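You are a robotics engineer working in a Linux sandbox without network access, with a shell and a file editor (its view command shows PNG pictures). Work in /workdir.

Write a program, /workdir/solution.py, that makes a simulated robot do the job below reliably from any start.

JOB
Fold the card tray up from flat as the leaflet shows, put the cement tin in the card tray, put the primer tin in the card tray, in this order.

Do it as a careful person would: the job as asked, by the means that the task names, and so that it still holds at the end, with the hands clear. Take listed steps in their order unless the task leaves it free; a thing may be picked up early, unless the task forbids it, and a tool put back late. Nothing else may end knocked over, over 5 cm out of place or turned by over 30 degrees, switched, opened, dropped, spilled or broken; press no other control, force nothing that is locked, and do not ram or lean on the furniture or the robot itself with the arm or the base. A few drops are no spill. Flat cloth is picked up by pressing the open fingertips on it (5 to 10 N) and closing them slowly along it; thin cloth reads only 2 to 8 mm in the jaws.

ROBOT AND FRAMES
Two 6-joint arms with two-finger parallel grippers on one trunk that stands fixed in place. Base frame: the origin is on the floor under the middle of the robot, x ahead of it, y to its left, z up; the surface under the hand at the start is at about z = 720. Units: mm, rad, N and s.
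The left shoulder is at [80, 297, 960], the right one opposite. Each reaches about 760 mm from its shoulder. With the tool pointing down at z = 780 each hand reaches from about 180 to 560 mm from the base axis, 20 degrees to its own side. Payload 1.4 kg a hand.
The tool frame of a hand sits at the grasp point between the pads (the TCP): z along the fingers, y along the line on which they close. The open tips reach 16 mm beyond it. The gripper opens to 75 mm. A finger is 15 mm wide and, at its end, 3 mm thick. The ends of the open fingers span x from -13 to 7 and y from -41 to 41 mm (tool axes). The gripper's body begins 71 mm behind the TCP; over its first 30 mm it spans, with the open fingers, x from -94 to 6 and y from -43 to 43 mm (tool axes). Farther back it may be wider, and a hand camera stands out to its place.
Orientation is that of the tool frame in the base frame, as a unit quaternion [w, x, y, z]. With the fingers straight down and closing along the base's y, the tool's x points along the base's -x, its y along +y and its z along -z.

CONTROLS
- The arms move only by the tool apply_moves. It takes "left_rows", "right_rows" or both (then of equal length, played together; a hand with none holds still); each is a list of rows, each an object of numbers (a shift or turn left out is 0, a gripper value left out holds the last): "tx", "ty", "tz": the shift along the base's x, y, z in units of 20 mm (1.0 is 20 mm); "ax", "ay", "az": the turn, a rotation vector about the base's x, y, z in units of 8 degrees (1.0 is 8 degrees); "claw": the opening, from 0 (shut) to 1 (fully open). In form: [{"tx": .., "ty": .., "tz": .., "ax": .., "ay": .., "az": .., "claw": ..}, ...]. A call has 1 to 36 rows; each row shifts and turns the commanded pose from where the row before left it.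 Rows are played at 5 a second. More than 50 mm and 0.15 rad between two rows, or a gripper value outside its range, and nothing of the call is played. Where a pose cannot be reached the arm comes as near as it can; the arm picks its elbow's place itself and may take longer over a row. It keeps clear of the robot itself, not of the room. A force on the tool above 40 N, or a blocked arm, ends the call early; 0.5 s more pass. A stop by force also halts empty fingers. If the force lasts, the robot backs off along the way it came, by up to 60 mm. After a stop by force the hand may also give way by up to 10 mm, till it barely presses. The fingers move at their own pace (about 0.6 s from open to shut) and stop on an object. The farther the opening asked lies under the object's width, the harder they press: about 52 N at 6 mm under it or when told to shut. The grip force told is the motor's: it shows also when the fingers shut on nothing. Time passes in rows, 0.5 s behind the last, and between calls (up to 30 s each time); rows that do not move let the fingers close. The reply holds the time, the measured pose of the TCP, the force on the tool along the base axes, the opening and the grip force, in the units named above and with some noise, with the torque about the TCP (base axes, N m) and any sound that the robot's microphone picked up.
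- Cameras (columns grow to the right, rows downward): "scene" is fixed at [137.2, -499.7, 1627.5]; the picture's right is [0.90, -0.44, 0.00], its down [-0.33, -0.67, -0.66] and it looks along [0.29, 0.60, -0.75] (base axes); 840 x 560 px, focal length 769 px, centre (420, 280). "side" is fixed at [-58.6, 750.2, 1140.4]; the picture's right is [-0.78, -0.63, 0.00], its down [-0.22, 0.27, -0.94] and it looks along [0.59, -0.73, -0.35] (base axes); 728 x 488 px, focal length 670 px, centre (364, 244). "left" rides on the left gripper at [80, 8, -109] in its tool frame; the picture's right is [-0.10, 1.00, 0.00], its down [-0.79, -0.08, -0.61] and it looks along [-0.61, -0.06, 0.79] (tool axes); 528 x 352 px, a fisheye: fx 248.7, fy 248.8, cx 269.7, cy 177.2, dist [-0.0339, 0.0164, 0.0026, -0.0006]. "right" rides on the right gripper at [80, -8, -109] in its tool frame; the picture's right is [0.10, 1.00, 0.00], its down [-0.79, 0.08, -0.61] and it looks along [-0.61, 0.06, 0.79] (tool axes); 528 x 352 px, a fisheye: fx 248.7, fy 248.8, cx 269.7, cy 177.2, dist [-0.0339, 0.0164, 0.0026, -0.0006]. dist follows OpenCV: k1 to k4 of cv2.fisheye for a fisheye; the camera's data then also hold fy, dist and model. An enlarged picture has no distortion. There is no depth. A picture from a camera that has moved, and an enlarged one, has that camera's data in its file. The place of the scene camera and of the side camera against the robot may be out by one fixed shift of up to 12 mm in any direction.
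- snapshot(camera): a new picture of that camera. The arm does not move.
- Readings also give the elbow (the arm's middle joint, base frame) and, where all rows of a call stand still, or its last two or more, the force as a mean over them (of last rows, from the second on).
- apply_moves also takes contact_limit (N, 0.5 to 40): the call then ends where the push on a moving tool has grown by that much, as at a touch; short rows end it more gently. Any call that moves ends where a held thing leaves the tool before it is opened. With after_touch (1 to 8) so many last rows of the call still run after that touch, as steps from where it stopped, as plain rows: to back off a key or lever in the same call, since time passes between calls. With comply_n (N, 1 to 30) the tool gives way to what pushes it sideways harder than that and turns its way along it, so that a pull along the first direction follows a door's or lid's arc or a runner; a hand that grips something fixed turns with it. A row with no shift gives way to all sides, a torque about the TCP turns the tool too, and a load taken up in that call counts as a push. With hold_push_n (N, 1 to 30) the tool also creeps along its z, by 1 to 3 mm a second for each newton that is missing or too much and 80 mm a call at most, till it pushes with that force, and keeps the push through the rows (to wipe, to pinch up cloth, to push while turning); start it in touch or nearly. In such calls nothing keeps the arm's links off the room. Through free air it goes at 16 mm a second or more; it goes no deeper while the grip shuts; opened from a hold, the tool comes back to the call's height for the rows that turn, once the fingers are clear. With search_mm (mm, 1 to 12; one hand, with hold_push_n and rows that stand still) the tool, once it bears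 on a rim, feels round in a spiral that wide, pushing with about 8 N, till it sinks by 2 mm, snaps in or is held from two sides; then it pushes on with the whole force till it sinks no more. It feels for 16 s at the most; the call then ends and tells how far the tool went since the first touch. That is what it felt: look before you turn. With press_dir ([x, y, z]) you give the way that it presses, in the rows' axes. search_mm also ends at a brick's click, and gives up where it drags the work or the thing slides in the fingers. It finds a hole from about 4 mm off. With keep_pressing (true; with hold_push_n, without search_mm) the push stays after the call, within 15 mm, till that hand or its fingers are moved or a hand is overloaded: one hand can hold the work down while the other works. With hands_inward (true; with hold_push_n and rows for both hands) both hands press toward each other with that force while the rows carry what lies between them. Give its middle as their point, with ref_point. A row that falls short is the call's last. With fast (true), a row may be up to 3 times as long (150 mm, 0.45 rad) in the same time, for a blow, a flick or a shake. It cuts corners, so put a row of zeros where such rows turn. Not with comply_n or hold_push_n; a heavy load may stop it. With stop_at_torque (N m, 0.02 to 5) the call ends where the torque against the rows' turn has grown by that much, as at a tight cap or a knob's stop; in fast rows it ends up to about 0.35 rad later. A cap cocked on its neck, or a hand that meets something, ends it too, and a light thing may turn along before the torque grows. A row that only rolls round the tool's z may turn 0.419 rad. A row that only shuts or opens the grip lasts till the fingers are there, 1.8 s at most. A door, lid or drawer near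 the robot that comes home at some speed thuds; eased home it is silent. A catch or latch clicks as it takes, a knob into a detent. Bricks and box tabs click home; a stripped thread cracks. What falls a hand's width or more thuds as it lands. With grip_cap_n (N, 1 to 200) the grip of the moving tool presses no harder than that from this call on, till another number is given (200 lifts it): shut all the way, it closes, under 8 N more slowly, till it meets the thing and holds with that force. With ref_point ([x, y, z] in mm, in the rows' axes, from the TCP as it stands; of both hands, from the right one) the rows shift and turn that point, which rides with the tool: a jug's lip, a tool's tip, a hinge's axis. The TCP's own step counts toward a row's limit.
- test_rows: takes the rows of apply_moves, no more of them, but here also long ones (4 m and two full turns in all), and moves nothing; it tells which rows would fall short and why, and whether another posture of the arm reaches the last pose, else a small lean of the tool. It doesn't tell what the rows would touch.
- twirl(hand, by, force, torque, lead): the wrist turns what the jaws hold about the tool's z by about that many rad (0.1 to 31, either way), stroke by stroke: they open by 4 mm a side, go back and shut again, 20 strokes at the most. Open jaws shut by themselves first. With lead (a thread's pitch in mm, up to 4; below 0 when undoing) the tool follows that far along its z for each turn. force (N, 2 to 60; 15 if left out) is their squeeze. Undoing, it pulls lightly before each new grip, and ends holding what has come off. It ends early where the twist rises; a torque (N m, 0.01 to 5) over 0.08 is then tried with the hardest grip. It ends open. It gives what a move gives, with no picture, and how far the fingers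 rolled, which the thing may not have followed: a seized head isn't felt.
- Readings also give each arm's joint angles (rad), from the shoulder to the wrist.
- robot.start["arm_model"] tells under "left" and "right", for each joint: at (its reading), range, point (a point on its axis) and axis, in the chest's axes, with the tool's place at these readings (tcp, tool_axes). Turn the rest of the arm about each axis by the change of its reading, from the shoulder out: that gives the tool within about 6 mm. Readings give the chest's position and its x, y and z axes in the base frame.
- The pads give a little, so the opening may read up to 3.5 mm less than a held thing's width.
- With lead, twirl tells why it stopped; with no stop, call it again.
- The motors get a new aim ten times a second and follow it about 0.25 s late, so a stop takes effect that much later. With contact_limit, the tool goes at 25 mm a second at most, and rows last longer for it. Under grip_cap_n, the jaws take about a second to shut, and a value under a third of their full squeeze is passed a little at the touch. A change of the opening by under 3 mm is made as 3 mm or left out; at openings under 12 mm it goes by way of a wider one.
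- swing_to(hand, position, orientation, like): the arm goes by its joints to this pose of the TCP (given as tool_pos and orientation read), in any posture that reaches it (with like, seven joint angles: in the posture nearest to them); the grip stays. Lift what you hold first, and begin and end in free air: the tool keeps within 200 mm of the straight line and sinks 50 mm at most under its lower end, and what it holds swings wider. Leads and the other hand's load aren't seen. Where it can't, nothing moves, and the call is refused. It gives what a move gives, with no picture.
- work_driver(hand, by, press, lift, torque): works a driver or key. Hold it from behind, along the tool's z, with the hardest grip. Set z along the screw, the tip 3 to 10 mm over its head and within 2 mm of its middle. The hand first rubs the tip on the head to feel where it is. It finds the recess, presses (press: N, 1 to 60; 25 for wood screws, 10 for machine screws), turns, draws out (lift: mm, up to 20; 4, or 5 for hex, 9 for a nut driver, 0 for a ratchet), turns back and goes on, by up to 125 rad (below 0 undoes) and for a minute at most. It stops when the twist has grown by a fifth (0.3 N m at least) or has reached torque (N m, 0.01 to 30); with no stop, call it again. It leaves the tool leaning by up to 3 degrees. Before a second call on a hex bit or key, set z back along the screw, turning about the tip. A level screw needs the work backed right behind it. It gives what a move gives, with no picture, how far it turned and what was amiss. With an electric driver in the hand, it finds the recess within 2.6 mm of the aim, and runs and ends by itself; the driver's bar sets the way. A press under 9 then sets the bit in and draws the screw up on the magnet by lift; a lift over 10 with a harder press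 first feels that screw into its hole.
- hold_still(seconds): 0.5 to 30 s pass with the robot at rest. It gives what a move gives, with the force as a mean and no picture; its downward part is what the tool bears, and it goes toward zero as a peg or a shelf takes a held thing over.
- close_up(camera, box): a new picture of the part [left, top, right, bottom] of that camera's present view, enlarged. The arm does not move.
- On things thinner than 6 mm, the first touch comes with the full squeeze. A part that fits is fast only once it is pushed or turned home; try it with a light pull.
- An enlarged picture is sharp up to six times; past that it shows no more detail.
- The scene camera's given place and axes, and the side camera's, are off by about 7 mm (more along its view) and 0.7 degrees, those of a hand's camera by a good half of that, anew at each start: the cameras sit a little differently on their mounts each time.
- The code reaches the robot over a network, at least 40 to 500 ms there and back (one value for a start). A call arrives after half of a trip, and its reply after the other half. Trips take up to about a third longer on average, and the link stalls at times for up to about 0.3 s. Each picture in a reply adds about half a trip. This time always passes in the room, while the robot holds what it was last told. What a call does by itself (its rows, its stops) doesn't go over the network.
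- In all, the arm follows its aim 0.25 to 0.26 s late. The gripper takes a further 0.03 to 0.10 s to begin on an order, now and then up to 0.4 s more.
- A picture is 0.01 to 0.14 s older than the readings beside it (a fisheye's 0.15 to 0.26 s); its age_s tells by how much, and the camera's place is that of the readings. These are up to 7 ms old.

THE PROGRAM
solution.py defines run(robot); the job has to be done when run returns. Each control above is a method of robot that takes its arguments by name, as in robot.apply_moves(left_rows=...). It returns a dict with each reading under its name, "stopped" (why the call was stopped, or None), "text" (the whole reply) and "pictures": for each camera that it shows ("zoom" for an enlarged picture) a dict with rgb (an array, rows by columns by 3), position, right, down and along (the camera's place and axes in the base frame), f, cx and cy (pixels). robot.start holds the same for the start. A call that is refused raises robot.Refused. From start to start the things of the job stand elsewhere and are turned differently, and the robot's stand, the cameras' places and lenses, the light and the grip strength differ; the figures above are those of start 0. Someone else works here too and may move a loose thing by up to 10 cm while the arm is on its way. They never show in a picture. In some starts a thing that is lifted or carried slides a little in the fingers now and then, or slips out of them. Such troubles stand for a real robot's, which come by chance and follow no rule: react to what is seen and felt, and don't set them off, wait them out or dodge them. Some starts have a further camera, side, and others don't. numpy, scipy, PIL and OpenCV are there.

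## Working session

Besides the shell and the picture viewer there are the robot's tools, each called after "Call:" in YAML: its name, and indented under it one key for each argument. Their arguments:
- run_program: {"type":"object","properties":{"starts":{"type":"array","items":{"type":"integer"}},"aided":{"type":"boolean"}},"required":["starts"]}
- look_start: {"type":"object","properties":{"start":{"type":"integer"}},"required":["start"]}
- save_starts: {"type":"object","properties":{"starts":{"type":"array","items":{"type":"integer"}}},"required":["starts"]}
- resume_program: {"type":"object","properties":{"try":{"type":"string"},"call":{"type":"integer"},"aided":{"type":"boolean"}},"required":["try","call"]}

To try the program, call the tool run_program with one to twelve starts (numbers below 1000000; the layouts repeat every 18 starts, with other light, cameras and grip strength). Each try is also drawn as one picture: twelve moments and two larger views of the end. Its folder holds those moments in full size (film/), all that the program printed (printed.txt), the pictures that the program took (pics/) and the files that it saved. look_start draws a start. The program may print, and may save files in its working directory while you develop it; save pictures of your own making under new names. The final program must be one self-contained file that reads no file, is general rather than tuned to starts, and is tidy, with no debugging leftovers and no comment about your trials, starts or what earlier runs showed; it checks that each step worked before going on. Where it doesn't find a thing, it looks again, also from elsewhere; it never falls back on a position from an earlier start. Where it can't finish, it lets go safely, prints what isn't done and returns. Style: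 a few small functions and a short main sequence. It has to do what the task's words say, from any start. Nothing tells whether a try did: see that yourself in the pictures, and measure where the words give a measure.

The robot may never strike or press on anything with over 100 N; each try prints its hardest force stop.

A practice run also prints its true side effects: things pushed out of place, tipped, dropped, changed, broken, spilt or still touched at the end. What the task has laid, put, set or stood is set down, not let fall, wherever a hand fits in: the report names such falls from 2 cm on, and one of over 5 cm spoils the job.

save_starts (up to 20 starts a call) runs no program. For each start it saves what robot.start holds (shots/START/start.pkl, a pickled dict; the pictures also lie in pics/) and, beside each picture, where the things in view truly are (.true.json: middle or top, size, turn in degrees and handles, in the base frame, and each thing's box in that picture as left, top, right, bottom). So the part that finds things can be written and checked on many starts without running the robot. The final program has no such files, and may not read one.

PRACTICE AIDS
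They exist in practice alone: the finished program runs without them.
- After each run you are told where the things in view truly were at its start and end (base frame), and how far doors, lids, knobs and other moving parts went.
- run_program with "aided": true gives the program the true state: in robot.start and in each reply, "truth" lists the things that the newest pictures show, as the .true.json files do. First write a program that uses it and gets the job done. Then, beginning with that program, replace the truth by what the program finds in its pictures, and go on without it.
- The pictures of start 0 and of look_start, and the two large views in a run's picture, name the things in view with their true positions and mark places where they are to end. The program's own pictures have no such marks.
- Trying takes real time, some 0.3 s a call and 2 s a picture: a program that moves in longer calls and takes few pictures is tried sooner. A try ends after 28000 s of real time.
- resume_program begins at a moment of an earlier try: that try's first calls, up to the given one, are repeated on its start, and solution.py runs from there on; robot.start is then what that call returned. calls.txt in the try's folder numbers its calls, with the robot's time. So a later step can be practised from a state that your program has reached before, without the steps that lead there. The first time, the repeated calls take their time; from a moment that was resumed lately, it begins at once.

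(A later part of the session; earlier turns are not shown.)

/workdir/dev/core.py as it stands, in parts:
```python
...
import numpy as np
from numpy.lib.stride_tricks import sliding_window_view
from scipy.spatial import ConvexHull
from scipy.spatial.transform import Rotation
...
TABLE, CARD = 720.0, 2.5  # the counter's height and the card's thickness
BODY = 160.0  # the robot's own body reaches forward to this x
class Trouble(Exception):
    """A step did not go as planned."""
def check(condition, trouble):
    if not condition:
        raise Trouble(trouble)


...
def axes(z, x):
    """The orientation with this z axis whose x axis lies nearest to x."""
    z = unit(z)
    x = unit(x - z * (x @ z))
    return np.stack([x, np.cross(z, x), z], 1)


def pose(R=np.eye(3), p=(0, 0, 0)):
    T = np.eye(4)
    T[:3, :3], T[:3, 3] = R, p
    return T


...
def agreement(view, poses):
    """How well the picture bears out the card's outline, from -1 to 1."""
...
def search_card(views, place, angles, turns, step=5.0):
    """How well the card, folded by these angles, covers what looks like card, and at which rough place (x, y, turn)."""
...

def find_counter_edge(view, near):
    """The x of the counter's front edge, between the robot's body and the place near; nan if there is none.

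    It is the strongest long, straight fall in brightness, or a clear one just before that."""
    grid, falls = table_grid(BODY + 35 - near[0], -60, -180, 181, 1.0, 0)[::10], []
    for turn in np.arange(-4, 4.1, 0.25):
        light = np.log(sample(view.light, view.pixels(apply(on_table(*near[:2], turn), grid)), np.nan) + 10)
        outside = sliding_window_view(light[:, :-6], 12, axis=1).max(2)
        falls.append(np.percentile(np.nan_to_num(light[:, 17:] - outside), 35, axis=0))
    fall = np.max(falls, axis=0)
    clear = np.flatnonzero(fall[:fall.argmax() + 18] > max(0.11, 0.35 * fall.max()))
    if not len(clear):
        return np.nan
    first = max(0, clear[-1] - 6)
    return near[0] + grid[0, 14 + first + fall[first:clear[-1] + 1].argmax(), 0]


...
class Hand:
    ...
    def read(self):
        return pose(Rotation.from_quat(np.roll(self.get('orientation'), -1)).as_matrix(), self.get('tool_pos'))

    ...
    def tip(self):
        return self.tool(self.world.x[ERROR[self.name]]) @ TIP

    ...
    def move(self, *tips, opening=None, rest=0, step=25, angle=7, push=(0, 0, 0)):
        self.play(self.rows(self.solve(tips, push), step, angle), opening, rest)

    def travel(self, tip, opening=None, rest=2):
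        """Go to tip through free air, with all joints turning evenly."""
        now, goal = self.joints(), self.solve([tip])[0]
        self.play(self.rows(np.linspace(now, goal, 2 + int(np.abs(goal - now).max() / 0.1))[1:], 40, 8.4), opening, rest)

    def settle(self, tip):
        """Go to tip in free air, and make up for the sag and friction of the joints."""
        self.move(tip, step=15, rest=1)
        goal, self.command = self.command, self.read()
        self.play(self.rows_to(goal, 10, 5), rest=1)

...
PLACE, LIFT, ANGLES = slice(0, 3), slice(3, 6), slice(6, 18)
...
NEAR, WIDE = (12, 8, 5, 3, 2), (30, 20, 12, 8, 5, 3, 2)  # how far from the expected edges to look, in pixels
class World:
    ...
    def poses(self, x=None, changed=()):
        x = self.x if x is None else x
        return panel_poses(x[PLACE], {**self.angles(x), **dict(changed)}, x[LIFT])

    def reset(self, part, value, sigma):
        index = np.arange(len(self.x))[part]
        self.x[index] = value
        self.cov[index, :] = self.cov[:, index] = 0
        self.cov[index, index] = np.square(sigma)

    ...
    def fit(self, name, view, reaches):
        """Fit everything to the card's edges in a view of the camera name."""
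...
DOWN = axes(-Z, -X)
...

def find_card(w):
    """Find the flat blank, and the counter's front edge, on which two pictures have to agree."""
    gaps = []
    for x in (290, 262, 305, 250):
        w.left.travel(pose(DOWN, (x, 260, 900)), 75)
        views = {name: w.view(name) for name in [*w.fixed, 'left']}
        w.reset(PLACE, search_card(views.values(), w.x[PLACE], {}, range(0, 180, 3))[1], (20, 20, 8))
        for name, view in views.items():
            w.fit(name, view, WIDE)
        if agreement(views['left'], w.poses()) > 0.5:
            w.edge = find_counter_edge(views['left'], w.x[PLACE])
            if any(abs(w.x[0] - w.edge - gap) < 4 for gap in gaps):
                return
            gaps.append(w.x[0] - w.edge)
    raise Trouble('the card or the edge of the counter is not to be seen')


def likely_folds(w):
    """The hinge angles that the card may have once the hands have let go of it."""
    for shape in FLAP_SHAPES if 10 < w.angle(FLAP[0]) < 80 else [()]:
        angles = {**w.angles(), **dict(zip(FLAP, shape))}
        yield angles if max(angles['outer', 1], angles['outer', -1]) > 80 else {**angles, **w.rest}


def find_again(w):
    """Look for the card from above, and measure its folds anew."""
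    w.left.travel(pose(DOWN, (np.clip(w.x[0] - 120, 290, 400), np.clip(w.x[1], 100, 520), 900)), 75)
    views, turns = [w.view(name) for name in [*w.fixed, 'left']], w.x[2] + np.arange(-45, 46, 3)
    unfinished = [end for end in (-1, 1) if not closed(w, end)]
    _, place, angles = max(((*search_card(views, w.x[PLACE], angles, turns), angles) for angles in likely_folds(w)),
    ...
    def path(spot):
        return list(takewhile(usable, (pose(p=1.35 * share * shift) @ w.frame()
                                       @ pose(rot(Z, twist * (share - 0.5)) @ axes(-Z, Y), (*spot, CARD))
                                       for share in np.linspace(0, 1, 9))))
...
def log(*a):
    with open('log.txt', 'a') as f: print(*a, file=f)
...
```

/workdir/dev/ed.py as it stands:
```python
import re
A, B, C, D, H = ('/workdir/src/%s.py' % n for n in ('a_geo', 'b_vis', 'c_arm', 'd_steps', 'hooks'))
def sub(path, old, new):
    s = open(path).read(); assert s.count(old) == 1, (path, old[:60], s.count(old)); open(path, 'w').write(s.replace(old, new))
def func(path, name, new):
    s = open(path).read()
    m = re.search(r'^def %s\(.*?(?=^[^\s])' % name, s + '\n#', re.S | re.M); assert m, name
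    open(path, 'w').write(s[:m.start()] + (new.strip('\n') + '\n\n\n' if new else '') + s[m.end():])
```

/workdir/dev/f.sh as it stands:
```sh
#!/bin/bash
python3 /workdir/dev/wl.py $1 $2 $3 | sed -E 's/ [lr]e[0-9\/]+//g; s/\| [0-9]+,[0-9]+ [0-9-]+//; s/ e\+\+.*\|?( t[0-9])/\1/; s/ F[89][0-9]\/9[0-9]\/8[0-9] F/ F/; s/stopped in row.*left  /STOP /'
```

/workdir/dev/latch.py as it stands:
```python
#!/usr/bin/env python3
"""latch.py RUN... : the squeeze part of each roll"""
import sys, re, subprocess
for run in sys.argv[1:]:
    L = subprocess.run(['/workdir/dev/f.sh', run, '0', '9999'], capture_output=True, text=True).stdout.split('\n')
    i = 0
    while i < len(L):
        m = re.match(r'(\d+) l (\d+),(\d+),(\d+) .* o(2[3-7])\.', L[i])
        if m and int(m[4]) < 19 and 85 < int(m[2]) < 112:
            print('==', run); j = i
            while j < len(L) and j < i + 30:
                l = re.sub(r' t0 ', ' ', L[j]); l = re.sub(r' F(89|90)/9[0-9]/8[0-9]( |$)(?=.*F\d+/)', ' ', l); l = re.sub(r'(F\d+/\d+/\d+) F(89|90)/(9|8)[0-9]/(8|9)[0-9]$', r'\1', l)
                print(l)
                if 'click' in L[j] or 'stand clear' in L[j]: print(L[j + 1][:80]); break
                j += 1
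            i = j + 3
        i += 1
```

Call:
run_program:
  starts: [36,33,46,43,50]
  aided: true

```text
start 36: the program ran to its end; ended at 39 s after 22 calls; force stops 0; side effects: none; picture: runs/068_start36/film.png
truly, at the start (base frame, mm): card tray middle [538.0, 239.0, 721.0], turned -98.0 degrees; cement tin middle [449.0, -167.0, 764.0], turned 1.0 degrees; card tray inside top [542.0, 238.0, 723.0], turned -98.0 degrees; primer tin middle [446.0, -67.0, 764.0], turned 1.0 degrees; blue t-shirt middle [564.0, -406.0, 765.0], its own corners (two of the hem, then the upper outer ends) [[663.0, -450.0, 722.0], [630.0, -431.0, 721.0], [660.0, -366.0, 750.0], [661.0, -381.0, 724.0]], the middle of its top edge [505.0, -384.0, 798.0], 12% lying open; card tray left front ear middle [483.0, 375.0, 721.0], turned to 0.0 degrees (shut 90.0, open 0.0); card tray left inner wall middle [565.0, 423.0, 721.0], turned to -0.0 degrees (shut 90.0, open 0.0); card tray left wall top middle [561.0, 397.0, 721.0], turned to -0.0 degrees (shut 90.0, open 0.0); card tray left outer wall middle [557.0, 370.0, 721.0], turned to 0.0 degrees (shut 90.0, open 0.0); tin board middle [447.0, -117.0, 724.0], turned 1.0 degrees; card tray front wall middle [463.0, 249.0, 721.0], turned to -0.0 degrees (shut 90.0, open 0.0)
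truly, at the end (base frame, mm): card tray middle [538.0, 239.0, 721.0], turned -98.0 degrees; cement tin middle [449.0, -167.0, 764.0], turned 1.0 degrees; card tray inside top [542.0, 238.0, 723.0], turned -98.0 degrees; primer tin middle [446.0, -67.0, 764.0], turned 1.0 degrees; card tray front wall middle [463.0, 249.0, 721.0], turned to -0.0 degrees (shut 90.0, open 0.0); card tray back wall middle [613.0, 228.0, 721.0], turned to -0.0 degrees (shut 90.0, open 0.0); card tray right front ear middle [447.0, 123.0, 721.0], turned to 0.0 degrees (shut 90.0, open 0.0); card tray left front ear middle [483.0, 375.0, 721.0], turned to 0.0 degrees (shut 90.0, open 0.0); card tray right outer wall middle [519.0, 107.0, 721.0], turned to 0.0 degrees (shut 90.0, open 0.0); card tray left outer wall middle [557.0, 370.0, 721.0], turned to 0.0 degrees (shut 90.0, open 0.0); card tray right wall top middle [515.0, 80.0, 721.0], turned to -0.0 degrees (shut 90.0, open 0.0); card tray left wall top middle [561.0, 397.0, 721.0], turned to -0.0 degrees (shut 90.0, open 0.0); card tray right back ear middle [593.0, 102.0, 721.0], turned to 0.0 degrees (shut 90.0, open 0.0); card tray left back ear middle [629.0, 354.0, 721.0], turned to 0.0 degrees (shut 90.0, open 0.0); card tray right inner wall middle [511.0, 54.0, 721.0], turned to -0.0 degrees (shut 90.0, open 0.0); card tray left inner wall middle [565.0, 423.0, 721.0], turned to -0.0 degrees (shut 90.0, open 0.0)
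truly, parts that move: card tray left front ear turns from 90 (shut) to 0 (open) degrees: 0 at the start, 0 to 0 on the way, 0 at the end; card tray left inner wall turns from 90 (shut) to 0 (open) degrees: -0 at the start, -0 to -0 on the way, -0 at the end; card tray left wall top turns from 90 (shut) to 0 (open) degrees: -0 at the start, -0 to -0 on the way, -0 at the end; card tray left outer wall turns from 90 (shut) to 0 (open) degrees: 0 at the start, 0 to 0 on the way, 0 at the end; card tray front wall turns from 90 (shut) to 0 (open) degrees: -0 at the start, -0 to -0 on the way, -0 at the end; card tray right front ear turns from 90 (shut) to 0 (open) degrees: 0 at the start, 0 to 0 on the way, 0 at the end; card tray right outer wall turns from 90 (shut) to 0 (open) degrees: 0 at the start, 0 to 0 on the way, 0 at the end; card tray right wall top turns from 90 (shut) to 0 (open) degrees: -0 at the start, -0 to -0 on the way, -0 at the end

start 33: the program ran to its end; ended at 29 s after 16 calls; force stops 0; side effects: none; picture: runs/068_start33/film.png
truly, at the start (base frame, mm): card tray middle [382.0, 384.0, 721.0], turned 106.0 degrees; cement tin middle [346.0, -28.0, 764.0], turned -100.0 degrees; card tray inside top [378.0, 383.0, 723.0], turned 106.0 degrees; primer tin middle [445.0, -45.0, 764.0], turned -100.0 degrees; blue t-shirt middle [463.0, -356.0, 765.0], its own corners (two of the hem, then the upper outer ends) [[563.0, -400.0, 722.0], [530.0, -381.0, 721.0], [560.0, -316.0, 750.0], [560.0, -331.0, 724.0]], the middle of its top edge [405.0, -334.0, 798.0], 12% lying open; card tray back wall middle [309.0, 363.0, 721.0], turned to -0.0 degrees (shut 90.0, open 0.0); card tray right back ear middle [276.0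, 486.0, 721.0], turned to 0.0 degrees (shut 90.0, open 0.0); card tray right outer wall middle [346.0, 511.0, 721.0], turned to 0.0 degrees (shut 90.0, open 0.0); card tray right wall top middle [339.0, 538.0, 721.0], turned to -0.0 degrees (shut 90.0, open 0.0); card tray front wall middle [455.0, 404.0, 721.0], turned to -0.0 degrees (shut 90.0, open 0.0); card tray right front ear middle [419.0, 526.0, 721.0], turned to 0.0 degrees (shut 90.0, open 0.0); card tray right inner wall middle [332.0, 563.0, 721.0], turned to -0.0 degrees (shut 90.0, open 0.0); card tray left back ear middle [344.0, 242.0, 721.0], turned to 0.0 degrees (shut 90.0, open 0.0); card tray left outer wall middle [417.0, 256.0, 721.0], turned to 0.0 degrees (shut 90.0, open 0.0); card tray left wall top middle [424.0, 230.0, 721.0], turned to -0.0 degrees (shut 90.0, open 0.0); card tray left front ear middle [487.0, 281.0, 721.0], turned to 0.0 degrees (shut 90.0, open 0.0)
truly, at the end (base frame, mm): card tray middle [382.0, 384.0, 721.0], turned 106.0 degrees; cement tin middle [346.0, -28.0, 764.0], turned -100.0 degrees; card tray inside top [378.0, 383.0, 723.0], turned 106.0 degrees; primer tin middle [445.0, -45.0, 764.0], turned -100.0 degrees; card tray back wall middle [309.0, 363.0, 721.0], turned to -0.0 degrees (shut 90.0, open 0.0); card tray front wall middle [455.0, 404.0, 721.0], turned to -0.0 degrees (shut 90.0, open 0.0); card tray left outer wall middle [417.0, 256.0, 721.0], turned to 0.0 degrees (shut 90.0, open 0.0); card tray right outer wall middle [346.0, 511.0, 721.0], turned to 0.0 degrees (shut 90.0, open 0.0); card tray left back ear middle [344.0, 242.0, 721.0], turned to 0.0 degrees (shut 90.0, open 0.0); card tray left front ear middle [487.0, 281.0, 721.0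], turned to 0.0 degrees (shut 90.0, open 0.0); card tray right back ear middle [276.0, 486.0, 721.0], turned to 0.0 degrees (shut 90.0, open 0.0); card tray right front ear middle [419.0, 526.0, 721.0], turned to 0.0 degrees (shut 90.0, open 0.0); blue t-shirt middle [463.0, -356.0, 765.0], its own corners (two of the hem, then the upper outer ends) [[563.0, -400.0, 722.0], [530.0, -381.0, 721.0], [560.0, -316.0, 750.0], [560.0, -331.0, 724.0]], the middle of its top edge [405.0, -334.0, 798.0], 12% lying open; card tray left wall top middle [424.0, 230.0, 721.0], turned to -0.0 degrees (shut 90.0, open 0.0); card tray right wall top middle [339.0, 538.0, 721.0], turned to -0.0 degrees (shut 90.0, open 0.0); card tray left inner wall middle [432.0, 204.0, 721.0], turned to -0.0 degrees (shut 90.0, open 0.0)
truly, parts that move: card tray back wall turns from 90 (shut) to 0 (open) degrees: -0 at the start, -0 to -0 on the way, -0 at the end; card tray right back ear turns from 90 (shut) to 0 (open) degrees: 0 at the start, 0 to 0 on the way, 0 at the end; card tray right outer wall turns from 90 (shut) to 0 (open) degrees: 0 at the start, 0 to 0 on the way, 0 at the end; card tray right wall top turns from 90 (shut) to 0 (open) degrees: -0 at the start, -0 to -0 on the way, -0 at the end; card tray front wall turns from 90 (shut) to 0 (open) degrees: -0 at the start, -0 to -0 on the way, -0 at the end; card tray right front ear turns from 90 (shut) to 0 (open) degrees: 0 at the start, 0 to 0 on the way, 0 at the end; card tray right inner wall turns from 90 (shut) to 0 (open) degrees: -0 at the start, -0 to -0 on the way, -0 at the end; card tray left back ear turns from 90 (shut) to 0 (open) degrees: 0 at the start, 0 to 0 on the way, 0 at the end

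start 46: the program ran to its end; ended at 25 s after 15 calls; force stops 0; side effects: none; picture: runs/068_start46/film.png
truly, at the start (base frame, mm): card tray middle [383.0, 128.0, 721.0], turned -105.0 degrees; cement tin middle [565.0, -157.0, 764.0], turned 85.0 degrees; card tray inside top [387.0, 127.0, 723.0], turned -105.0 degrees; primer tin middle [466.0, -148.0, 764.0], turned 85.0 degrees; blue t-shirt middle [464.0, -506.0, 765.0], its own corners (two of the hem, then the upper outer ends) [[563.0, -550.0, 722.0], [530.0, -531.0, 721.0], [560.0, -466.0, 750.0], [561.0, -481.0, 724.0]], the middle of its top edge [405.0, -484.0, 798.0], 12% lying open; card tray front wall middle [309.0, 147.0, 721.0], turned to -0.0 degrees (shut 90.0, open 0.0); card tray right front ear middle [279.0, 24.0, 721.0], turned to 0.0 degrees (shut 90.0, open 0.0); card tray right outer wall middle [349.0, 0.0, 721.0], turned to 0.0 degrees (shut 90.0, open 0.0); card tray right wall top middle [343.0, -26.0, 721.0], turned to -0.0 degrees (shut 90.0, open 0.0); card tray left front ear middle [343.0, 270.0, 721.0], turned to 0.0 degrees (shut 90.0, open 0.0); card tray right inner wall middle [336.0, -52.0, 721.0], turned to -0.0 degrees (shut 90.0, open 0.0); card tray back wall middle [456.0, 109.0, 721.0], turned to -0.0 degrees (shut 90.0, open 0.0); card tray right back ear middle [423.0, -13.0, 721.0], turned to 0.0 degrees (shut 90.0, open 0.0); card tray left outer wall middle [416.0, 257.0, 721.0], turned to 0.0 degrees (shut 90.0, open 0.0); card tray left wall top middle [423.0, 283.0, 721.0], turned to -0.0 degrees (shut 90.0, open 0.0); card tray left back ear middle [486.0, 233.0, 721.0], turned to 0.0 degrees (shut 90.0, open 0.0)
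truly, at the end (base frame, mm): card tray middle [383.0, 128.0, 721.0], turned -105.0 degrees; cement tin middle [565.0, -157.0, 764.0], turned 85.0 degrees; card tray inside top [387.0, 127.0, 723.0], turned -105.0 degrees; primer tin middle [466.0, -148.0, 764.0], turned 85.0 degrees; card tray back wall middle [456.0, 109.0, 721.0], turned to -0.0 degrees (shut 90.0, open 0.0); card tray front wall middle [309.0, 147.0, 721.0], turned to -0.0 degrees (shut 90.0, open 0.0); card tray right outer wall middle [349.0, 0.0, 721.0], turned to 0.0 degrees (shut 90.0, open 0.0); card tray left outer wall middle [416.0, 257.0, 721.0], turned to 0.0 degrees (shut 90.0, open 0.0); card tray right back ear middle [423.0, -13.0, 721.0], turned to 0.0 degrees (shut 90.0, open 0.0); card tray left back ear middle [486.0, 233.0, 721.0], turned to 0.0 degrees (shut 90.0, open 0.0); card tray right front ear middle [279.0, 24.0, 721.0], turned to 0.0 degrees (shut 90.0, open 0.0); card tray left front ear middle [343.0, 270.0, 721.0], turned to 0.0 degrees (shut 90.0, open 0.0); card tray right wall top middle [343.0, -26.0, 721.0], turned to -0.0 degrees (shut 90.0, open 0.0); card tray left wall top middle [423.0, 283.0, 721.0], turned to -0.0 degrees (shut 90.0, open 0.0); card tray right inner wall middle [336.0, -52.0, 721.0], turned to -0.0 degrees (shut 90.0, open 0.0); card tray left inner wall middle [429.0, 309.0, 721.0], turned to -0.0 degrees (shut 90.0, open 0.0)
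truly, parts that move: card tray front wall turns from 90 (shut) to 0 (open) degrees: -0 at the start, -0 to -0 on the way, -0 at the end; card tray right front ear turns from 90 (shut) to 0 (open) degrees: 0 at the start, 0 to 0 on the way, 0 at the end; card tray right outer wall turns from 90 (shut) to 0 (open) degrees: 0 at the start, 0 to 0 on the way, 0 at the end; card tray right wall top turns from 90 (shut) to 0 (open) degrees: -0 at the start, -0 to -0 on the way, -0 at the end; card tray left front ear turns from 90 (shut) to 0 (open) degrees: 0 at the start, 0 to 0 on the way, 0 at the end; card tray right inner wall turns from 90 (shut) to 0 (open) degrees: -0 at the start, -0 to -0 on the way, -0 at the end; card tray back wall turns from 90 (shut) to 0 (open) degrees: -0 at the start, -0 to -0 on the way, -0 at the end; card tray right back ear turns from 90 (shut) to 0 (open) degrees: 0 at the start, 0 to 0 on the way, 0 at the end

start 43: the program ran to its end; ended at 26 s after 18 calls; force stops 0; side effects: none; picture: runs/068_start43/film.png
truly, at the start (base frame, mm): card tray middle [465.0, 178.0, 721.0], turned -77.0 degrees; cement tin middle [504.0, -233.0, 764.0], turned 73.0 degrees; card tray inside top [468.0, 179.0, 723.0], turned -77.0 degrees; primer tin middle [408.0, -203.0, 764.0], turned 73.0 degrees; blue t-shirt middle [513.0, -506.0, 765.0], its own corners (two of the hem, then the upper outer ends) [[613.0, -550.0, 722.0], [580.0, -531.0, 721.0], [610.0, -466.0, 750.0], [610.0, -481.0, 724.0]], the middle of its top edge [455.0, -484.0, 798.0], 12% lying open; card tray left inner wall middle [421.0, 360.0, 721.0], turned to -0.0 degrees (shut 90.0, open 0.0); card tray left front ear middle [363.0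, 285.0, 721.0], turned to 0.0 degrees (shut 90.0, open 0.0); card tray left wall top middle [428.0, 334.0, 721.0], turned to -0.0 degrees (shut 90.0, open 0.0); card tray left outer wall middle [434.0, 307.0, 721.0], turned to 0.0 degrees (shut 90.0, open 0.0); tin board middle [456.0, -218.0, 724.0], turned 73.0 degrees; card tray left back ear middle [507.0, 319.0, 721.0], turned to 0.0 degrees (shut 90.0, open 0.0); card tray front wall middle [391.0, 161.0, 721.0], turned to -0.0 degrees (shut 90.0, open 0.0)
truly, at the end (base frame, mm): card tray middle [465.0, 178.0, 721.0], turned -77.0 degrees; cement tin middle [504.0, -233.0, 764.0], turned 73.0 degrees; card tray inside top [468.0, 179.0, 723.0], turned -77.0 degrees; primer tin middle [408.0, -203.0, 764.0], turned 73.0 degrees; card tray back wall middle [538.0, 196.0, 721.0], turned to -0.0 degrees (shut 90.0, open 0.0); card tray front wall middle [391.0, 161.0, 721.0], turned to -0.0 degrees (shut 90.0, open 0.0); card tray right outer wall middle [495.0, 49.0, 721.0], turned to 0.0 degrees (shut 90.0, open 0.0); card tray left outer wall middle [434.0, 307.0, 721.0], turned to 0.0 degrees (shut 90.0, open 0.0); card tray right back ear middle [566.0, 72.0, 721.0], turned to 0.0 degrees (shut 90.0, open 0.0); card tray right front ear middle [422.0, 38.0, 721.0], turned to 0.0 degrees (shut 90.0, open 0.0); card tray left back ear middle [507.0, 319.0, 721.0], turned to 0.0 degrees (shut 90.0, open 0.0); card tray left front ear middle [363.0, 285.0, 721.0], turned to 0.0 degrees (shut 90.0, open 0.0); card tray right wall top middle [501.0, 23.0, 721.0], turned to -0.0 degrees (shut 90.0, open 0.0); card tray left wall top middle [428.0, 334.0, 721.0], turned to -0.0 degrees (shut 90.0, open 0.0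); card tray right inner wall middle [508.0, -3.0, 721.0], turned to -0.0 degrees (shut 90.0, open 0.0); card tray left inner wall middle [421.0, 360.0, 721.0], turned to -0.0 degrees (shut 90.0, open 0.0)
truly, parts that move: card tray left inner wall turns from 90 (shut) to 0 (open) degrees: -0 at the start, -0 to -0 on the way, -0 at the end; card tray left front ear turns from 90 (shut) to 0 (open) degrees: 0 at the start, 0 to 0 on the way, 0 at the end; card tray left wall top turns from 90 (shut) to 0 (open) degrees: -0 at the start, -0 to -0 on the way, -0 at the end; card tray left outer wall turns from 90 (shut) to 0 (open) degrees: 0 at the start, 0 to 0 on the way, 0 at the end; card tray left back ear turns from 90 (shut) to 0 (open) degrees: 0 at the start, 0 to 0 on the way, 0 at the end; card tray front wall turns from 90 (shut) to 0 (open) degrees: -0 at the start, -0 to -0 on the way, -0 at the end; card tray back wall turns from 90 (shut) to 0 (open) degrees: -0 at the start, -0 to -0 on the way, -0 at the end; card tray right front ear turns from 90 (shut) to 0 (open) degrees: 0 at the start, 0 to 0 on the way, 0 at the end

start 50: the program ran to its end; ended at 28 s after 16 calls; force stops 0; side effects: none; picture: runs/068_start50/film.png
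truly, at the start (base frame, mm): card tray middle [377.0, 121.0, 721.0], turned -110.0 degrees; cement tin middle [530.0, -112.0, 764.0], turned 99.0 degrees; card tray inside top [380.0, 120.0, 723.0], turned -110.0 degrees; primer tin middle [432.0, -128.0, 764.0], turned 99.0 degrees; card tray right inner wall middle [313.0, -54.0, 721.0], turned to -0.0 degrees (shut 90.0, open 0.0); tin board middle [481.0, -120.0, 724.0], turned 99.0 degrees; card tray right wall top middle [322.0, -29.0, 721.0], turned to -0.0 degrees (shut 90.0, open 0.0); card tray right back ear middle [403.0, -23.0, 721.0], turned to 0.0 degrees (shut 90.0, open 0.0); card tray right outer wall middle [331.0, -3.0, 721.0], turned to 0.0 degrees (shut 90.0, open 0.0); card tray front wall middle [306.0, 147.0, 721.0], turned to -0.0 degrees (shut 90.0, open 0.0); card tray left front ear middle [351.0, 266.0, 721.0], turned to 0.0 degrees (shut 90.0, open 0.0); card tray right front ear middle [263.0, 27.0, 721.0], turned to 0.0 degrees (shut 90.0, open 0.0); card tray left outer wall middle [422.0, 246.0, 721.0], turned to 0.0 degrees (shut 90.0, open 0.0); card tray back wall middle [448.0, 95.0, 721.0], turned to -0.0 degrees (shut 90.0, open 0.0); card tray left wall top middle [432.0, 271.0, 721.0], turned to -0.0 degrees (shut 90.0, open 0.0); card tray left inner wall middle [441.0, 296.0, 721.0], turned to -0.0 degrees (shut 90.0, open 0.0)
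truly, at the end (base frame, mm): card tray middle [377.0, 121.0, 721.0], turned -110.0 degrees; cement tin middle [530.0, -112.0, 764.0], turned 99.0 degrees; card tray inside top [380.0, 120.0, 723.0], turned -110.0 degrees; primer tin middle [432.0, -128.0, 764.0], turned 99.0 degrees; card tray front wall middle [306.0, 147.0, 721.0], turned to -0.0 degrees (shut 90.0, open 0.0); card tray back wall middle [448.0, 95.0, 721.0], turned to -0.0 degrees (shut 90.0, open 0.0); card tray left outer wall middle [422.0, 246.0, 721.0], turned to 0.0 degrees (shut 90.0, open 0.0); card tray right outer wall middle [331.0, -3.0, 721.0], turned to 0.0 degrees (shut 90.0, open 0.0); card tray left front ear middle [351.0, 266.0, 721.0], turned to 0.0 degrees (shut 90.0, open 0.0); card tray right front ear middle [263.0, 27.0, 721.0], turned to 0.0 degrees (shut 90.0, open 0.0); card tray left back ear middle [490.0, 215.0, 721.0], turned to 0.0 degrees (shut 90.0, open 0.0); card tray right back ear middle [403.0, -23.0, 721.0], turned to 0.0 degrees (shut 90.0, open 0.0); card tray left wall top middle [432.0, 271.0, 721.0], turned to -0.0 degrees (shut 90.0, open 0.0); card tray right wall top middle [322.0, -29.0, 721.0], turned to -0.0 degrees (shut 90.0, open 0.0); card tray left inner wall middle [441.0, 296.0, 721.0], turned to -0.0 degrees (shut 90.0, open 0.0); card tray right inner wall middle [313.0, -54.0, 721.0], turned to -0.0 degrees (shut 90.0, open 0.0)
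truly, parts that move: card tray right inner wall turns from 90 (shut) to 0 (open) degrees: -0 at the start, -0 to -0 on the way, -0 at the end; card tray right wall top turns from 90 (shut) to 0 (open) degrees: -0 at the start, -0 to -0 on the way, -0 at the end; card tray right back ear turns from 90 (shut) to 0 (open) degrees: 0 at the start, 0 to 0 on the way, 0 at the end; card tray right outer wall turns from 90 (shut) to 0 (open) degrees: 0 at the start, 0 to 0 on the way, 0 at the end; card tray front wall turns from 90 (shut) to 0 (open) degrees: -0 at the start, -0 to -0 on the way, -0 at the end; card tray left front ear turns from 90 (shut) to 0 (open) degrees: 0 at the start, 0 to 0 on the way, 0 at the end; card tray right front ear turns from 90 (shut) to 0 (open) degrees: 0 at the start, 0 to 0 on the way, 0 at the end; card tray left outer wall turns from 90 (shut) to 0 (open) degrees: 0 at the start, 0 to 0 on the way, 0 at the end
```

```bash
cd /workdir; grep EDGE runs/068_*/log.txt; cat runs/068_start36/log.txt | cut -c1-150
```

```text
runs/068_start33/log.txt:EDGE [200.3 560.5 -12.7] [236.7 561.1 -14.7] [235.3 561.8 -15. ] [-6.2, 1.4, 3.2] 260 -10.1 -9.5
runs/068_start36/log.txt:EDGE [209.8 558.4 -13. ] [338.7 556.4 -11.4] [338.1 557.4 -11.3] [-4.9, -0.6, 1.6] 360 -0.3 0.0
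runs/068_start43/log.txt:EDGE [210.6 559.  -13. ] [286. 558. -12.] [285.7 558.7 -11.8] [-4.5, -0.3, 2.2] 301 1.3 2.3
runs/068_start46/log.txt:EDGE [211.1 559.6 -12.8] [236.8 557.6 -13.5] [236.1 558.9 -13.2] [-5.8, -0.9, 2.0] 256 1.5 2.5
runs/068_start50/log.txt:EDGE [198.  558.6 -12.7] [241.6 561.6 -12.6] [241.4 561.1 -12.8] [-4.8, 0.0, 2.3] 259 -11.4 -11.7
1 3s l 12 [75] -> [ 10. 160. 181.] [ -0.   0. -57.] F [ 1. -0.  0.] o 75.0g0 
5 9s l 11 [0] -> [285. 284. 153.] [ -0.   0. -57.] F [-2. -2. -1.] o 0.0g38 
6 11s l 6  -> [277. 371.  63.] [  0.   0. -57.] F [1. 1. 2.] o 0.0g38 
7 13s l 6  -> [278. 371. -10.] [  0.   0. -57.] F [1. 0. 1.] o 0.0g38 
8 14s l 2  -> [274. 370. -13.] [ -0.   0. -57.] F [-0.  3. -1.] o 0.0g38 
9 16s l 3  -> [276. 355. -13.] [  0.  -0. -57.] F [-1. -0.  0.] o 0.0g38 
10 17s l 3  -> [278. 340. -12.] [  0.  -0. -57.] F [ 0. -1.  0.] o 0.0g38 
11 19s l 3  -> [280. 325. -11.] [  0.  -0. -57.] F [-0. -1.  0.] o 0.0g38 
12 20s l 3  -> [282. 310. -12.] [  0.  -0. -57.] F [-2. -0.  0.] o 0.0g38 
13 22s l 3  -> [283. 295. -12.] [ -0.  -0. -57.] F [-1. -1.  1.] o 0.0g38 
14 23s l 3  -> [286. 280. -11.] [  0.  -0. -57.] F [-2. -1.  0.] o 0.0g38 
15 24s l 3  -> [288. 265. -11.] [  0.  -0. -57.] F [-1. -0.  0.] o 0.0g38 
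16 26s l 3  -> [290. 251. -11.] [  0.  -0. -57.] F [-2. -2.  0.] o 0.0g38 
17 27s l 3  -> [290. 243. -11.] [ -1.   1. -57.] F [-3. -0.  1.] o 0.0g37 
18 29s l 3  -> [290. 242. -11.] [ -1.   4. -57.] F [-5. -1.  2.] o 0.0g38 
19 30s l 3  -> [291. 242. -11.] [ -1.   3. -57.] F [0. 2. 1.] o 0.0g38 
20 32s l 7  -> [285. 267.  95.] [ -0.   1. -57.] F [ 0. -1. -1.] o 0.0g38 
21 38s l 24 [75] -> [-4. 48. 62.] [  0.  -0. -57.] F [-0. -1.  1.] o 75.0g0 
EDGE [209.8 558.4 -13. ] [338.7 556.4 -11.4] [338.1 557.4 -11.3] [-4.9, -0.6, 1.6] 360 -0.3 0.0
```

```bash
cd /workdir; python3 - <<'E'
import sys; sys.path.insert(0,'dev')
from ed import *
func(B,'find_counter_edge','')
sub(A,'from numpy.lib.stride_tricks import sliding_window_view\n','')
func(D,'find_card','''
def find_card(w):
    """Find the flat blank, looking from one place after another, and then the counter's front edge."""
    for x, y in ((290, 260), (330, 130), (330, 400), (400, 260)):
        w.left.travel(pose(DOWN, (x, y, 900)), 75)
        views = {name: w.view(name) for name in [*w.fixed, 'left']}
        w.reset(PLACE, search_card(views.values(), w.x[PLACE], {}, range(0, 180, 3))[1], (20, 20, 8))
        for name, view in views.items():
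            w.fit(name, view, WIDE)
        if agreement(views['left'], w.poses()) > 0.5:
            return feel_edge(w)
    raise Trouble('the card is not to be seen')


def feel_edge(w):
    """Bring the shut fingertips up to the counter's front from the robot's side, till it stops them."""
    def at(x, h):
        return pose(axes(-Z, -Y), (x, 560, TABLE + h))
    hand, x = w.left, BODY + 20
    hand.travel(at(300, 150), 0, rest=0)
    hand.move(at(x, 60))
    hand.settle(at(x, -12))
    while x - hand.tip()[0, 3] < 12:
        check(x < w.x[0] and hand.tip()[2, 3] < TABLE - 5, 'the edge of the counter is not to be felt')
        x += 15
        hand.move(at(x, -12), step=8, rest=1)
    w.edge = hand.tip()[0, 3] + 8
    hand.move(at(w.edge - 35, -12), at(w.edge - 35, 60), at(300, 150))
''')
E
python3 dev/latch.py 066_start31 066_start33 066_start35 066_start37 066_start40 066_start41 2>&1 | cut -c1-230 | head -70; grep -n "stand clear" -B22 -A12 runs/066_start40/log.txt | cut -c1-200
```

```text
== 066_start31
261 l 97,9,11 F0,-1,2 o25.1g1  w87/88 F90/99/56
263 l 96,10,12 F-2,-1,0 o25.1g0  w87/88 F89/98/56
265 l 101,9,13 F0,0,4 o12.1g17  w87/88 F89/71/103
267 l 101,8,13 F0,1,0 o12.1g1 STOP w87/88 F89/70/105
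269 l 103,8,12 F1,0,0 o8.7g27  t1 w87/88 F89/71/108
271 l 104,8,12 F1,-1,1 o8.7g26  w87/88 F89/71/108
273 l 104,8,12 F-1,-1,0 o16.7g0  w87/88 F89/69/108
275 l 102,12,30 F0,0,-1 o16.7g0  w87/88 F89/69/108
277 l 102,11,31 F-2,1,0 o10.8g7  w87/88 F90/69/104
279 l 104,9,7 F1,0,-1 o9.0g18 STOP w87/88 F90/69/110
281 l 104,9,7 F0,0,2 o8.4g39  w87/88 F89/70/109
283 l 105,10,8 F0,0,-1 o8.4g40  w87/88 F89/70/109
285 l 105,9,8 F1,-1,-1 o16.4g0  w87/88 F89/69/108
287 l 103,11,30 F-1,0,-1 o16.4g0  w87/88 F89/69/108
289 l 103,11,30 F1,0,0 o9.6g4  w87/88 F90/69/108
291 l 105,10,13 F-2,0,10 o10.2g6  w87/88 F89/69/108
293 l 105,10,13 F1,-1,13 o8.7g26  w87/88 F90/70/109
295 l 104,10,13 F-1,0,3 o8.7g27  w87/88 F90/70/109
297 l 104,10,13 F-1,-1,0 o16.7g0  w87/88 F89/69/108
299 l 102,11,30 F-3,0,-2 o16.7g0  w87/88 F89/69/108
301 l 103,10,30 F1,0,-2 o8.4g58  w87/88 F90/68/111
303 l 105,10,28 F-1,-1,22 o8.4g58  w87/88 F90/68/111
305 l 105,10,27 F-2,-2,23 o8.7g26  w87/88 F90/68/111
307 l 104,10,28 F-4,-1,12 o8.7g25  w87/88 F90/68/111
309 l 103,8,18 F0,0,3 o17.1g0  w87/88 F88/75/93
311 l 102,9,28 F0,1,-3 o17.1g2  t1 w87/88 F88/74/89
313 l 103,9,28 F-3,0,0 o11.8g4 STOP t1 w87/88 F89/69/109
315 l 105,9,10 F-1,-1,10 o9.9g5  w87/88 F89/69/109
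317 l 105,8,6 F-2,-1,8 o8.7g28  w87/88 F89/70/109
319 l 104,9,7 F-3,0,-1 o8.7g28  w87/88 F89/70/109
== 066_start31
454 l 100,8,11 F-3,0,4 o23.2g11  w88/89 F89/98/59
456 l 98,9,11 F-1,-1,2 o23.2g11  w88/89 F89/98/59
458 l 104,9,11 F0,0,0 o11.5g2 STOP w88/89 F89/70/106
460 l 104,9,6 F0,0,6 o11.8g3  w88/89 F89/70/106
462 l 105,9,5 F0,0,7 o8.4g42  w88/88 F90/70/109
464 l 105,9,6 F3,1,-1 o8.4g42  w88/88 F90/70/109
466 l 104,9,6 F1,0,-1 o17.7g0  w88/88 F89/72/100
468 l 104,10,26 F0,0,-3 o17.1g1  t1 w88/88 F88/73/93
470 l 106,9,28 F0,2,0 o9.6g3  t1 w88/88 F89/70/109
472 l 107,8,5 F0,-1,5 o9.3g3
   NOTE heard: click  w89/89 F89/82/97
474 l 107,8,5 F-1,0,7 o8.7g33  t0 w89/89 F89/82/97 F90/93/87
== 066_start33
262 l 98,8,11 F0,-1,3 o25.5g0  w88/87 F90/99/57
264 l 96,9,11 F-2,-1,2 o26.2g1  w88/87 F89/98/56
266 l 102,10,10 F-4,0,0 o12.0g0 stopped in row 3 (left hand): the held thing left
   NOTE heard: click  t1 w88/87 F89/80/98
268 l 105,12,-1 F0,-1,2 o11.8g0  t0 w88/87 F89/81/98
== 066_start33
383 l 101,8,13 F2,-1,4 o24.9g2  w89/88 F90/99/56
385 l 100,8,13 F0,0,3 o24.9g2  w89/88 F90/99/56
387 l 107,8,13 F0,0,0 o14.6g0 stopped in row 3 (left hand): the held thing left
   NOTE heard: click  w89/88 F89/80/98
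389 l 107,11,2 F3,3,4 o11.6g0  t0 w89/88 F89/80/98
== 066_start35
271 l 97,8,12 F3,-2,3 o25.1g1  w90/88 F89/98/58
273 l 96,9,13 F-2,-2,1 o25.1g1  w90/88 F89/98/58
275 l 100,9,14 F1,1,3 o12.9g11  w90/88 F89/71/101
277 l 102,8,13 F0,0,13 o12.7g10  w90/88 F89/71/102
279 l 103,8,13 F0,-3,13 o8.7g33  w90/88 F90/68/111
281 l 103,8,13 F-1,-3,2 o8.7g33  w90/88 F90/69/110
283 l 103,8,12 F0,-1,0 o16.7g0  w90/88 F89/70/103
285 l 99,8,27 F0,-1,-1 o16.9g1  w90/88 F88/70/92
287 l 101,8,27 F1,0,0 o12.9g7  w90/88 F89/74/96
289 l 103,7,5 F-2,-1,2 o12.9g0 STOP t1 w90/88 F89/69/108
291 l 104,7,5 F0,0,0 o8.6g34  t1 w90/88 F90/70/109
293 l 105,9,5 F1,-1,-1 o8.6g33  t1 w90/88 F90/70/109
295 l 105,10,6 F0,1,-2 o16.5g0  w90/88 F89/69/108
188-      true [410 278 737] 102.0 t8 bw=65 fw=74 lbe=85 lfe=87 low=8 rbe=79 rfe=81 riw=3 row=7 rwt=3
189-194 338s r 4  -> [-101.  -13.    9.] [  2. -38. -42.] F [-3. -5.  4.] o 2.0g57 
190-      true [411 279 724] 102.0 t1 bw=65 fw=74 lbe=87 lfe=89 rbe=79 rfe=81 riw=7 row=21 rwt=8
191-196 340s r 7  -> [-99. -12.   7.] [ -0. -38. -43.] F [-1. -3.  9.] o 2.3g58 
192-      true [411 278 721] 102.0 t0 bw=65 fw=74 lbe=89 lfe=90 rbe=79 rfe=81 riw=7 row=24 rwt=8
193-198 342s l 5 [10] -> [168.  10.  41.] [-44.  -0. -37.] F [-0.  2. -2.] o 9.9g0 
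194-      true [411 278 721] 102.0 t0 bw=65 fw=75 lbe=89 lfe=90 rbe=79 rfe=81 riw=4 row=42 rwt=6
195-200 343s l 4 [25] -> [154.  10.  57.] [-44.   0. -36.] F [ 0.  2. -2.] o 24.9g0 
196-      true [411 278 721] 102.0 t0 bw=65 fw=75 lbe=89 lfe=90 rbe=79 rfe=81 riw=4 row=63 rwt=6
197-202 345s l 4 [38] -> [132.  12.  63.] [-45.   1. -36.] F [ 0.  3. -1.] o 37.7g0 
198-      true [411 278 721] 102.0 t0 bw=64 fw=75 lbe=89 lfe=90 rbe=86 rfe=87 riw=4 row=84 rwt=6
199-204 347s l 6 [38] -> [102.  11.  57.] [-45.   1. -36.] F [-4.  0.  3.] o 37.7g0 
200-      true [411 278 721] 102.0 t0 bw=64 fw=75 lbe=89 lfe=90 rbe=107 rfe=127 riw=11 row=97 rwt=20
201-206 348s l 5 [38] -> [93. 11. 49.] [-33.   1. -47.] F [-1.  4.  2.] o 38.0g0 
202-      true [411 278 721] 102.0 t0 bw=62 fw=75 lbe=89 lfe=90 rbe=117 rfe=146 riw=11 row=100 rwt=47
203-208 352s l 14  -> [191.   9. 110.] [-34.   0. -46.] F [ 2.  3. -2.] o 37.7g0 
204-      true [411 278 721] 102.0 t0 bw=62 fw=75 lbe=89 lfe=90 rbe=79 rfe=82 row=52 rwt=21
205-210 354s r 8  -> [-102.  -15.    9.] [  1. -39. -42.] F [-0. -1.  3.] o 2.0g58 
206-      true [410 278 722] 103.0 t0 bw=62 fw=75 lbe=88 lfe=89 rbe=79 rfe=82 row=52 rwt=21
207-212 359s l 22 [75] -> [126.   0. 117.] [ -0.  -0. -57.] F [1. 1. 0.] o 74.8g0 
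208-      true [410 278 721] 103.0 t0 bw=62 fw=75 lbe=88 lfe=89 rbe=79 rfe=82 row=52 rwt=21
209-214 LOOK l  agree 0.69 cpu 0.6 [404.9 275.6 103.6] w+=82 w-=46 e++=80 e+-=82 o+=47 t+=27 i+=3 e-+=81 e--=84 | true [410 278 721] 103.0 t0 bw=62 fw=75 lbe=88 lfe=89 rbe=79 rfe=82 row=52 rwt=21
210:   stand clear <run_path>.Trouble: the left hand cannot reach [486. 381. 775.]
211-215 362s l 4 [75] -> [117.  18. 119.] [ -0.  -1. -57.] F [1. 1. 0.] o 74.8g0 
212-      true [410 278 721] 103.0 t0 bw=62 fw=75 lbe=88 lfe=89 rbe=79 rfe=82 row=52 rwt=21
213-217 364s l 6  -> [114.  18. 170.] [ -1.  -1. -57.] F [-0. -0.  0.] o 74.8g0 
214-      true [410 278 721] 103.0 t0 bw=62 fw=75 lbe=88 lfe=89 rbe=79 rfe=82 row=52 rwt=21
215-219 369s l 21  -> [201.  25. 223.] [ -0.   0. -57.] F [-3. -1. -2.] o 74.8g0 
216-      true [410 278 721] 103.0 t0 bw=62 fw=75 lbe=88 lfe=89 rbe=79 rfe=82 rwt=21
217-221 370s r 5 [36] -> [-103.  -24.   11.] [  3. -39. -42.] F [-1. -0.  1.] o 36.0g0 
218-      true [410 280 721] 103.0 t0 bw=62 fw=75 lbe=81 lfe=81 rbe=79 rfe=82 rwt=21
219-223 373s r 10  -> [-108.   -9.  153.] [  3. -38. -42.] F [-1. -4. -1.] o 36.0g0 
220-      true [410 280 721] 103.0 t0 bw=62 fw=75 lbe=80 lfe=81 rbe=79 row=52 rwt=21
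221-225 377s r 14  -> [-397.  172.  213.] [  0.   0. -57.] F [3. 3. 2.] o 36.0g0 
222-      true [410 280 721] 103.0 t0 bw=62 fw=75 lbe=80 lfe=81 rbe=79 rfe=82 row=52 rwt=21
--
601-   TIN primer [ 527.  -162.1  715.5] 0.52
602-599 799s r 7 [75] -> [-384.  -72.  123.] [  3. -25. -51.] F [-1. -1. -0.] o 75.1g0 
603-   TIN primer [ 529.  -169.1  715. ] 0.62
604-601 800s r 4 [75] -> [-387.  -91.   81.] [  3. -25. -51.] F [-2. -0.  1.] o 75.1g0 
605-   TIN primer [ 530.2 -171.6  714. ] 0.77
606-603 802s r 3  -> [-390. -103.   58.] [  3. -25. -51.] F [-2. -1.  0.] o 75.1g0 
607-604 803s r 2  -> [-393. -101.   51.] [  2. -24. -52.] F [-1.  0. -1.] o 75.1g0 
608-605 804s r 5  -> [-393. -112.   24.] [  2. -24. -52.] F [-1. -0.  0.] o 75.1g0 
609-606 807s r 3 [0] -> [-393. -114.   24.] [  3. -24. -52.] F [1. 0. 0.] o 50.8g35 
610-607 809s r 8  -> [-395. -108.  103.] [  2. -23. -52.] F [ 4.  1. -3.] o 50.8g35 
611-608 813s r 18  -> [-49.  -5. 117.] [ 17. -17. -52.] F [-2. -3. -1.] o 50.8g35 
612-609 LOOK r  agree 0.94 cpu 0.2 [352.7 195.3  99.6] w+=88 w-=89 e++=89 e+-=89 o+=90 t+=88 i+=92 e-+=89 e--=89 o-=89 t-=88 i-=92 | true [349 196 721] -82.0 t0 bw=89 fw=89 lbe=89 lfe=89 liw=86 low=89
613-610 815s r 4  -> [-52.  -5.  88.] [ 17. -16. -52.] F [ 1.  0. -2.] o 50.8g35 
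614-611 816s r 2  -> [-44.  -7.  95.] [ 17. -17. -52.] F [-1. -2. -2.] o 50.8g35 
615-612 818s r 5  -> [-42.  -7.  48.] [ 17. -17. -52.] F [-1. -1. -2.] o 50.8g36 
616-613 819s r 2  -> [-47.  -5.  40.] [ 17. -17. -52.] F [-0. -0. -2.] o 50.8g35 
617-614 821s r 7  -> [-44.  -6.  27.] [ 18. -17. -52.] F [ 0. -0.  1.] o 50.8g35 
618-615 822s r 3 [59] -> [-43.  -7.  26.] [ 18. -17. -52.] F [1. 2. 0.] o 59.7g0 
619-616 824s r 6 [68] -> [-59.   7. 100.] [ 18. -17. -52.] F [-1. -2. -2.] o 67.6g0 
620-617 826s r 6  -> [-74.  21. 180.] [ 18. -17. -52.] F [ 0.  0. -2.] o 67.6g0 
621-618 827s r 6 [68] -> [-78.  36. 174.] [ 19. -27. -47.] F [ 1.  2. -0.] o 67.6g0 
622-DONE put_primer_tin True call 619 827s [349 196 721] -82.0 t0 bw=89 fw=89 lbe=89 lfe=89 liw=86 low=89 lwt=92 rbe=89 rfe=89 riw=87 row=89 rwt=91
623:   stand clear NoneType: None
624-620 829s l 4 [75] -> [276. -23. 199.] [  0.   0. -57.] F [0. 0. 0.] o 75.1g0 
625-621 830s l 1  -> [275. -22. 215.] [  0.   1. -57.] F [-2. -1. -2.] o 75.1g0 
626-622 832s r 4 [75] -> [-76.  34. 176.] [ 19. -28. -46.] F [-1. -1. -1.] o 74.8g0 
627-623 834s r 9  -> [-334.   78.  218.] [ -0.  -1. -57.] F [4. 3. 2.] o 74.8g0 
```

```bash
cd /workdir; cat > dev/passes.py <<'E'
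import sys, re, glob
for d in sorted(sum([glob.glob('/workdir/runs/' + a) for a in sys.argv[1:]], [])):
    out = []; n = 0; on = False; stops = 0
    try: L = open(d + '/log.txt').read().split('\n')
    except OSError: continue
    for l in L:
        if re.match(r'\d+ \d+s l \d+ \[18\]', l): n = 1; on = True
        elif on and re.match(r'\d+ \d+s l \d+ \[17\]', l): n += 0.5
        elif on and ('click' in l or 'stand clear' in l): out.append(f"{n:.0f}{'' if 'click' in l else 'X'}"); on = False
    tr = [l.split('Trouble:')[-1].strip()[:45] for l in L if 'stand clear' in l and 'NoneType' not in l]
    ag = [float(m.group(1)) for l in L for m in [re.search(r'agree (\d\.\d+)', l)] if m]
    last = [l for l in L if l.startswith('DONE')][-1:] or ['']
    print(d.split('/')[-1], 'passes', out, 'low agree', sorted(ag)[:3], ' '.join(last[0].split()[1:6]), tr)
E
python3 dev/passes.py '065_*' '066_*'; sed -n 165,188p runs/066_start40/log.txt | cut -c1-200
```

```text
065_start20 passes [] low agree [0.75, 0.83, 0.87] put_primer_tin True call 492 644s []
065_start21 passes [] low agree [0.86, 0.88, 0.88] put_primer_tin True call 492 666s []
065_start24 passes [] low agree [0.87, 0.9, 0.9] put_primer_tin True call 505 795s []
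065_start25 passes [] low agree [0.86, 0.89, 0.91] put_primer_tin True call 540 823s []
065_start28 passes [] low agree [0.87, 0.92, 0.94] put_primer_tin True call 509 788s []
065_start29 passes [] low agree [0.87, 0.89, 0.9] put_primer_tin True call 503 724s []
065_start30 passes [] low agree [0.86, 0.88, 0.88] put_primer_tin True call 526 780s []
065_start33 passes [] low agree [0.25, 0.26, 0.34] fold_first_wall False call 76 128s ['the card is out of reach', 'the card is not where it was', 'the card is not where it was', 'the card is not where it was', 'the card is out of reach']
066_start31 passes [] low agree [0.77, 0.87, 0.9] put_primer_tin True call 559 711s []
066_start33 passes [] low agree [0.72, 0.86, 0.87] put_primer_tin True call 476 834s []
066_start35 passes [] low agree [0.81, 0.85, 0.85] put_primer_tin True call 521 836s []
066_start36 passes [] low agree [0.48, 0.49, 0.49] fold_first_wall False call 66 91s ['the card is not where it was', 'the card is not where it was', 'the card is not where it was', 'the card is not where it was', 'the card is not where it was']
066_start37 passes [] low agree [0.89, 0.89, 0.9] put_primer_tin True call 536 757s []
066_start40 passes [] low agree [0.5, 0.55, 0.55] put_primer_tin True call 619 827s ['the left hand cannot reach [486. 381. 775.]']
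066_start41 passes [] low agree [0.81, 0.84, 0.85] put_primer_tin True call 545 891s []
170 316s r 2  -> [-105.   -9.   15.] [ -0. -39. -42.] F [-0.  1.  1.] o 44.9g0 
      true [397 270 721] 108.0 t0 bw=88 fw=74 lbe=80 lfe=81 rbe=79 rfe=81
172 317s r 2  -> [-105.  -10.   11.] [ -0. -38. -43.] F [-1. -2.  0.] o 44.9g0 
      true [397 270 721] 108.0 t0 bw=88 fw=74 lbe=80 lfe=81 rbe=79 rfe=81
174 319s r 8  -> [-105.   -9.    8.] [  0. -38. -43.] F [-2. -2.  6.] o 44.9g0 
      true [397 270 721] 108.0 t0 bw=88 fw=74 lbe=80 lfe=81 rbe=79 rfe=81
176 321s r 3 [0] -> [-103.  -11.    9.] [  1. -38. -43.] F [-1. -5.  5.] o 2.3g59 
      true [397 270 721] 108.0 t0 bw=88 fw=74 lbe=95 lfe=93 rbe=79 rfe=81
178 322s l 3 [19] -> [64. 50. 17.] [-17.  -1. -55.] F [-1.  0. -1.] o 19.1g0 
      true [400 272 721] 106.0 t0 bw=87 fw=74 lbe=93 lfe=92 rbe=79 rfe=81
180 324s l 7 [36] -> [77. 50. 88.] [-17.  -1. -55.] F [ 0. -0. -2.] o 36.0g0 
      true [400 272 722] 106.0 t0 bw=66 fw=74 lbe=92 lfe=92 rbe=79 rfe=81
182 329s l 18 [0] -> [238.   8.  61.] [-37.   1. -44.] F [-2. -3.  1.] o 0.0g44 
      true [400 272 721] 106.0 t0 bw=66 fw=74 lbe=92 lfe=92 rbe=79 rfe=81
184 330s r 4  -> [-104.  -14.   11.] [  8. -39. -41.] F [-4. -4.  6.] o 2.0g58 
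      true [410 278 737] 102.0 t8 bw=65 fw=74 lbe=85 lfe=87 low=8 rbe=79 rfe=81
186 332s l 5  -> [220.  10.  14.] [-44.   0. -37.] F [-3. -4.  3.] o 0.0g44 
      true [410 278 736] 102.0 t8 bw=65 fw=74 lbe=84 lfe=87 low=8 rbe=79 rfe=81
188 334s l 4  -> [186.   9.   7.] [-44.   0. -37.] F [-0.  2. -1.] o 0.0g44 
      true [410 278 737] 102.0 t8 bw=65 fw=74 lbe=84 lfe=87 low=8 rbe=79 rfe=81
190 335s l 2  -> [183.  10.   9.] [-44.   0. -37.] F [-1.  1.  0.] o 0.0g44 
      true [410 278 737] 102.0 t8 bw=65 fw=74 lbe=85 lfe=87 low=8 rbe=79 rfe=81 row=3
192 336s l 2  -> [180.  10.  21.] [-44.  -0. -37.] F [ 0.  2. -2.] o 0.0g44 
      true [410 278 737] 102.0 t8 bw=65 fw=74 lbe=85 lfe=87 low=8 rbe=79 rfe=81 riw=3 row=7 rwt=3
```

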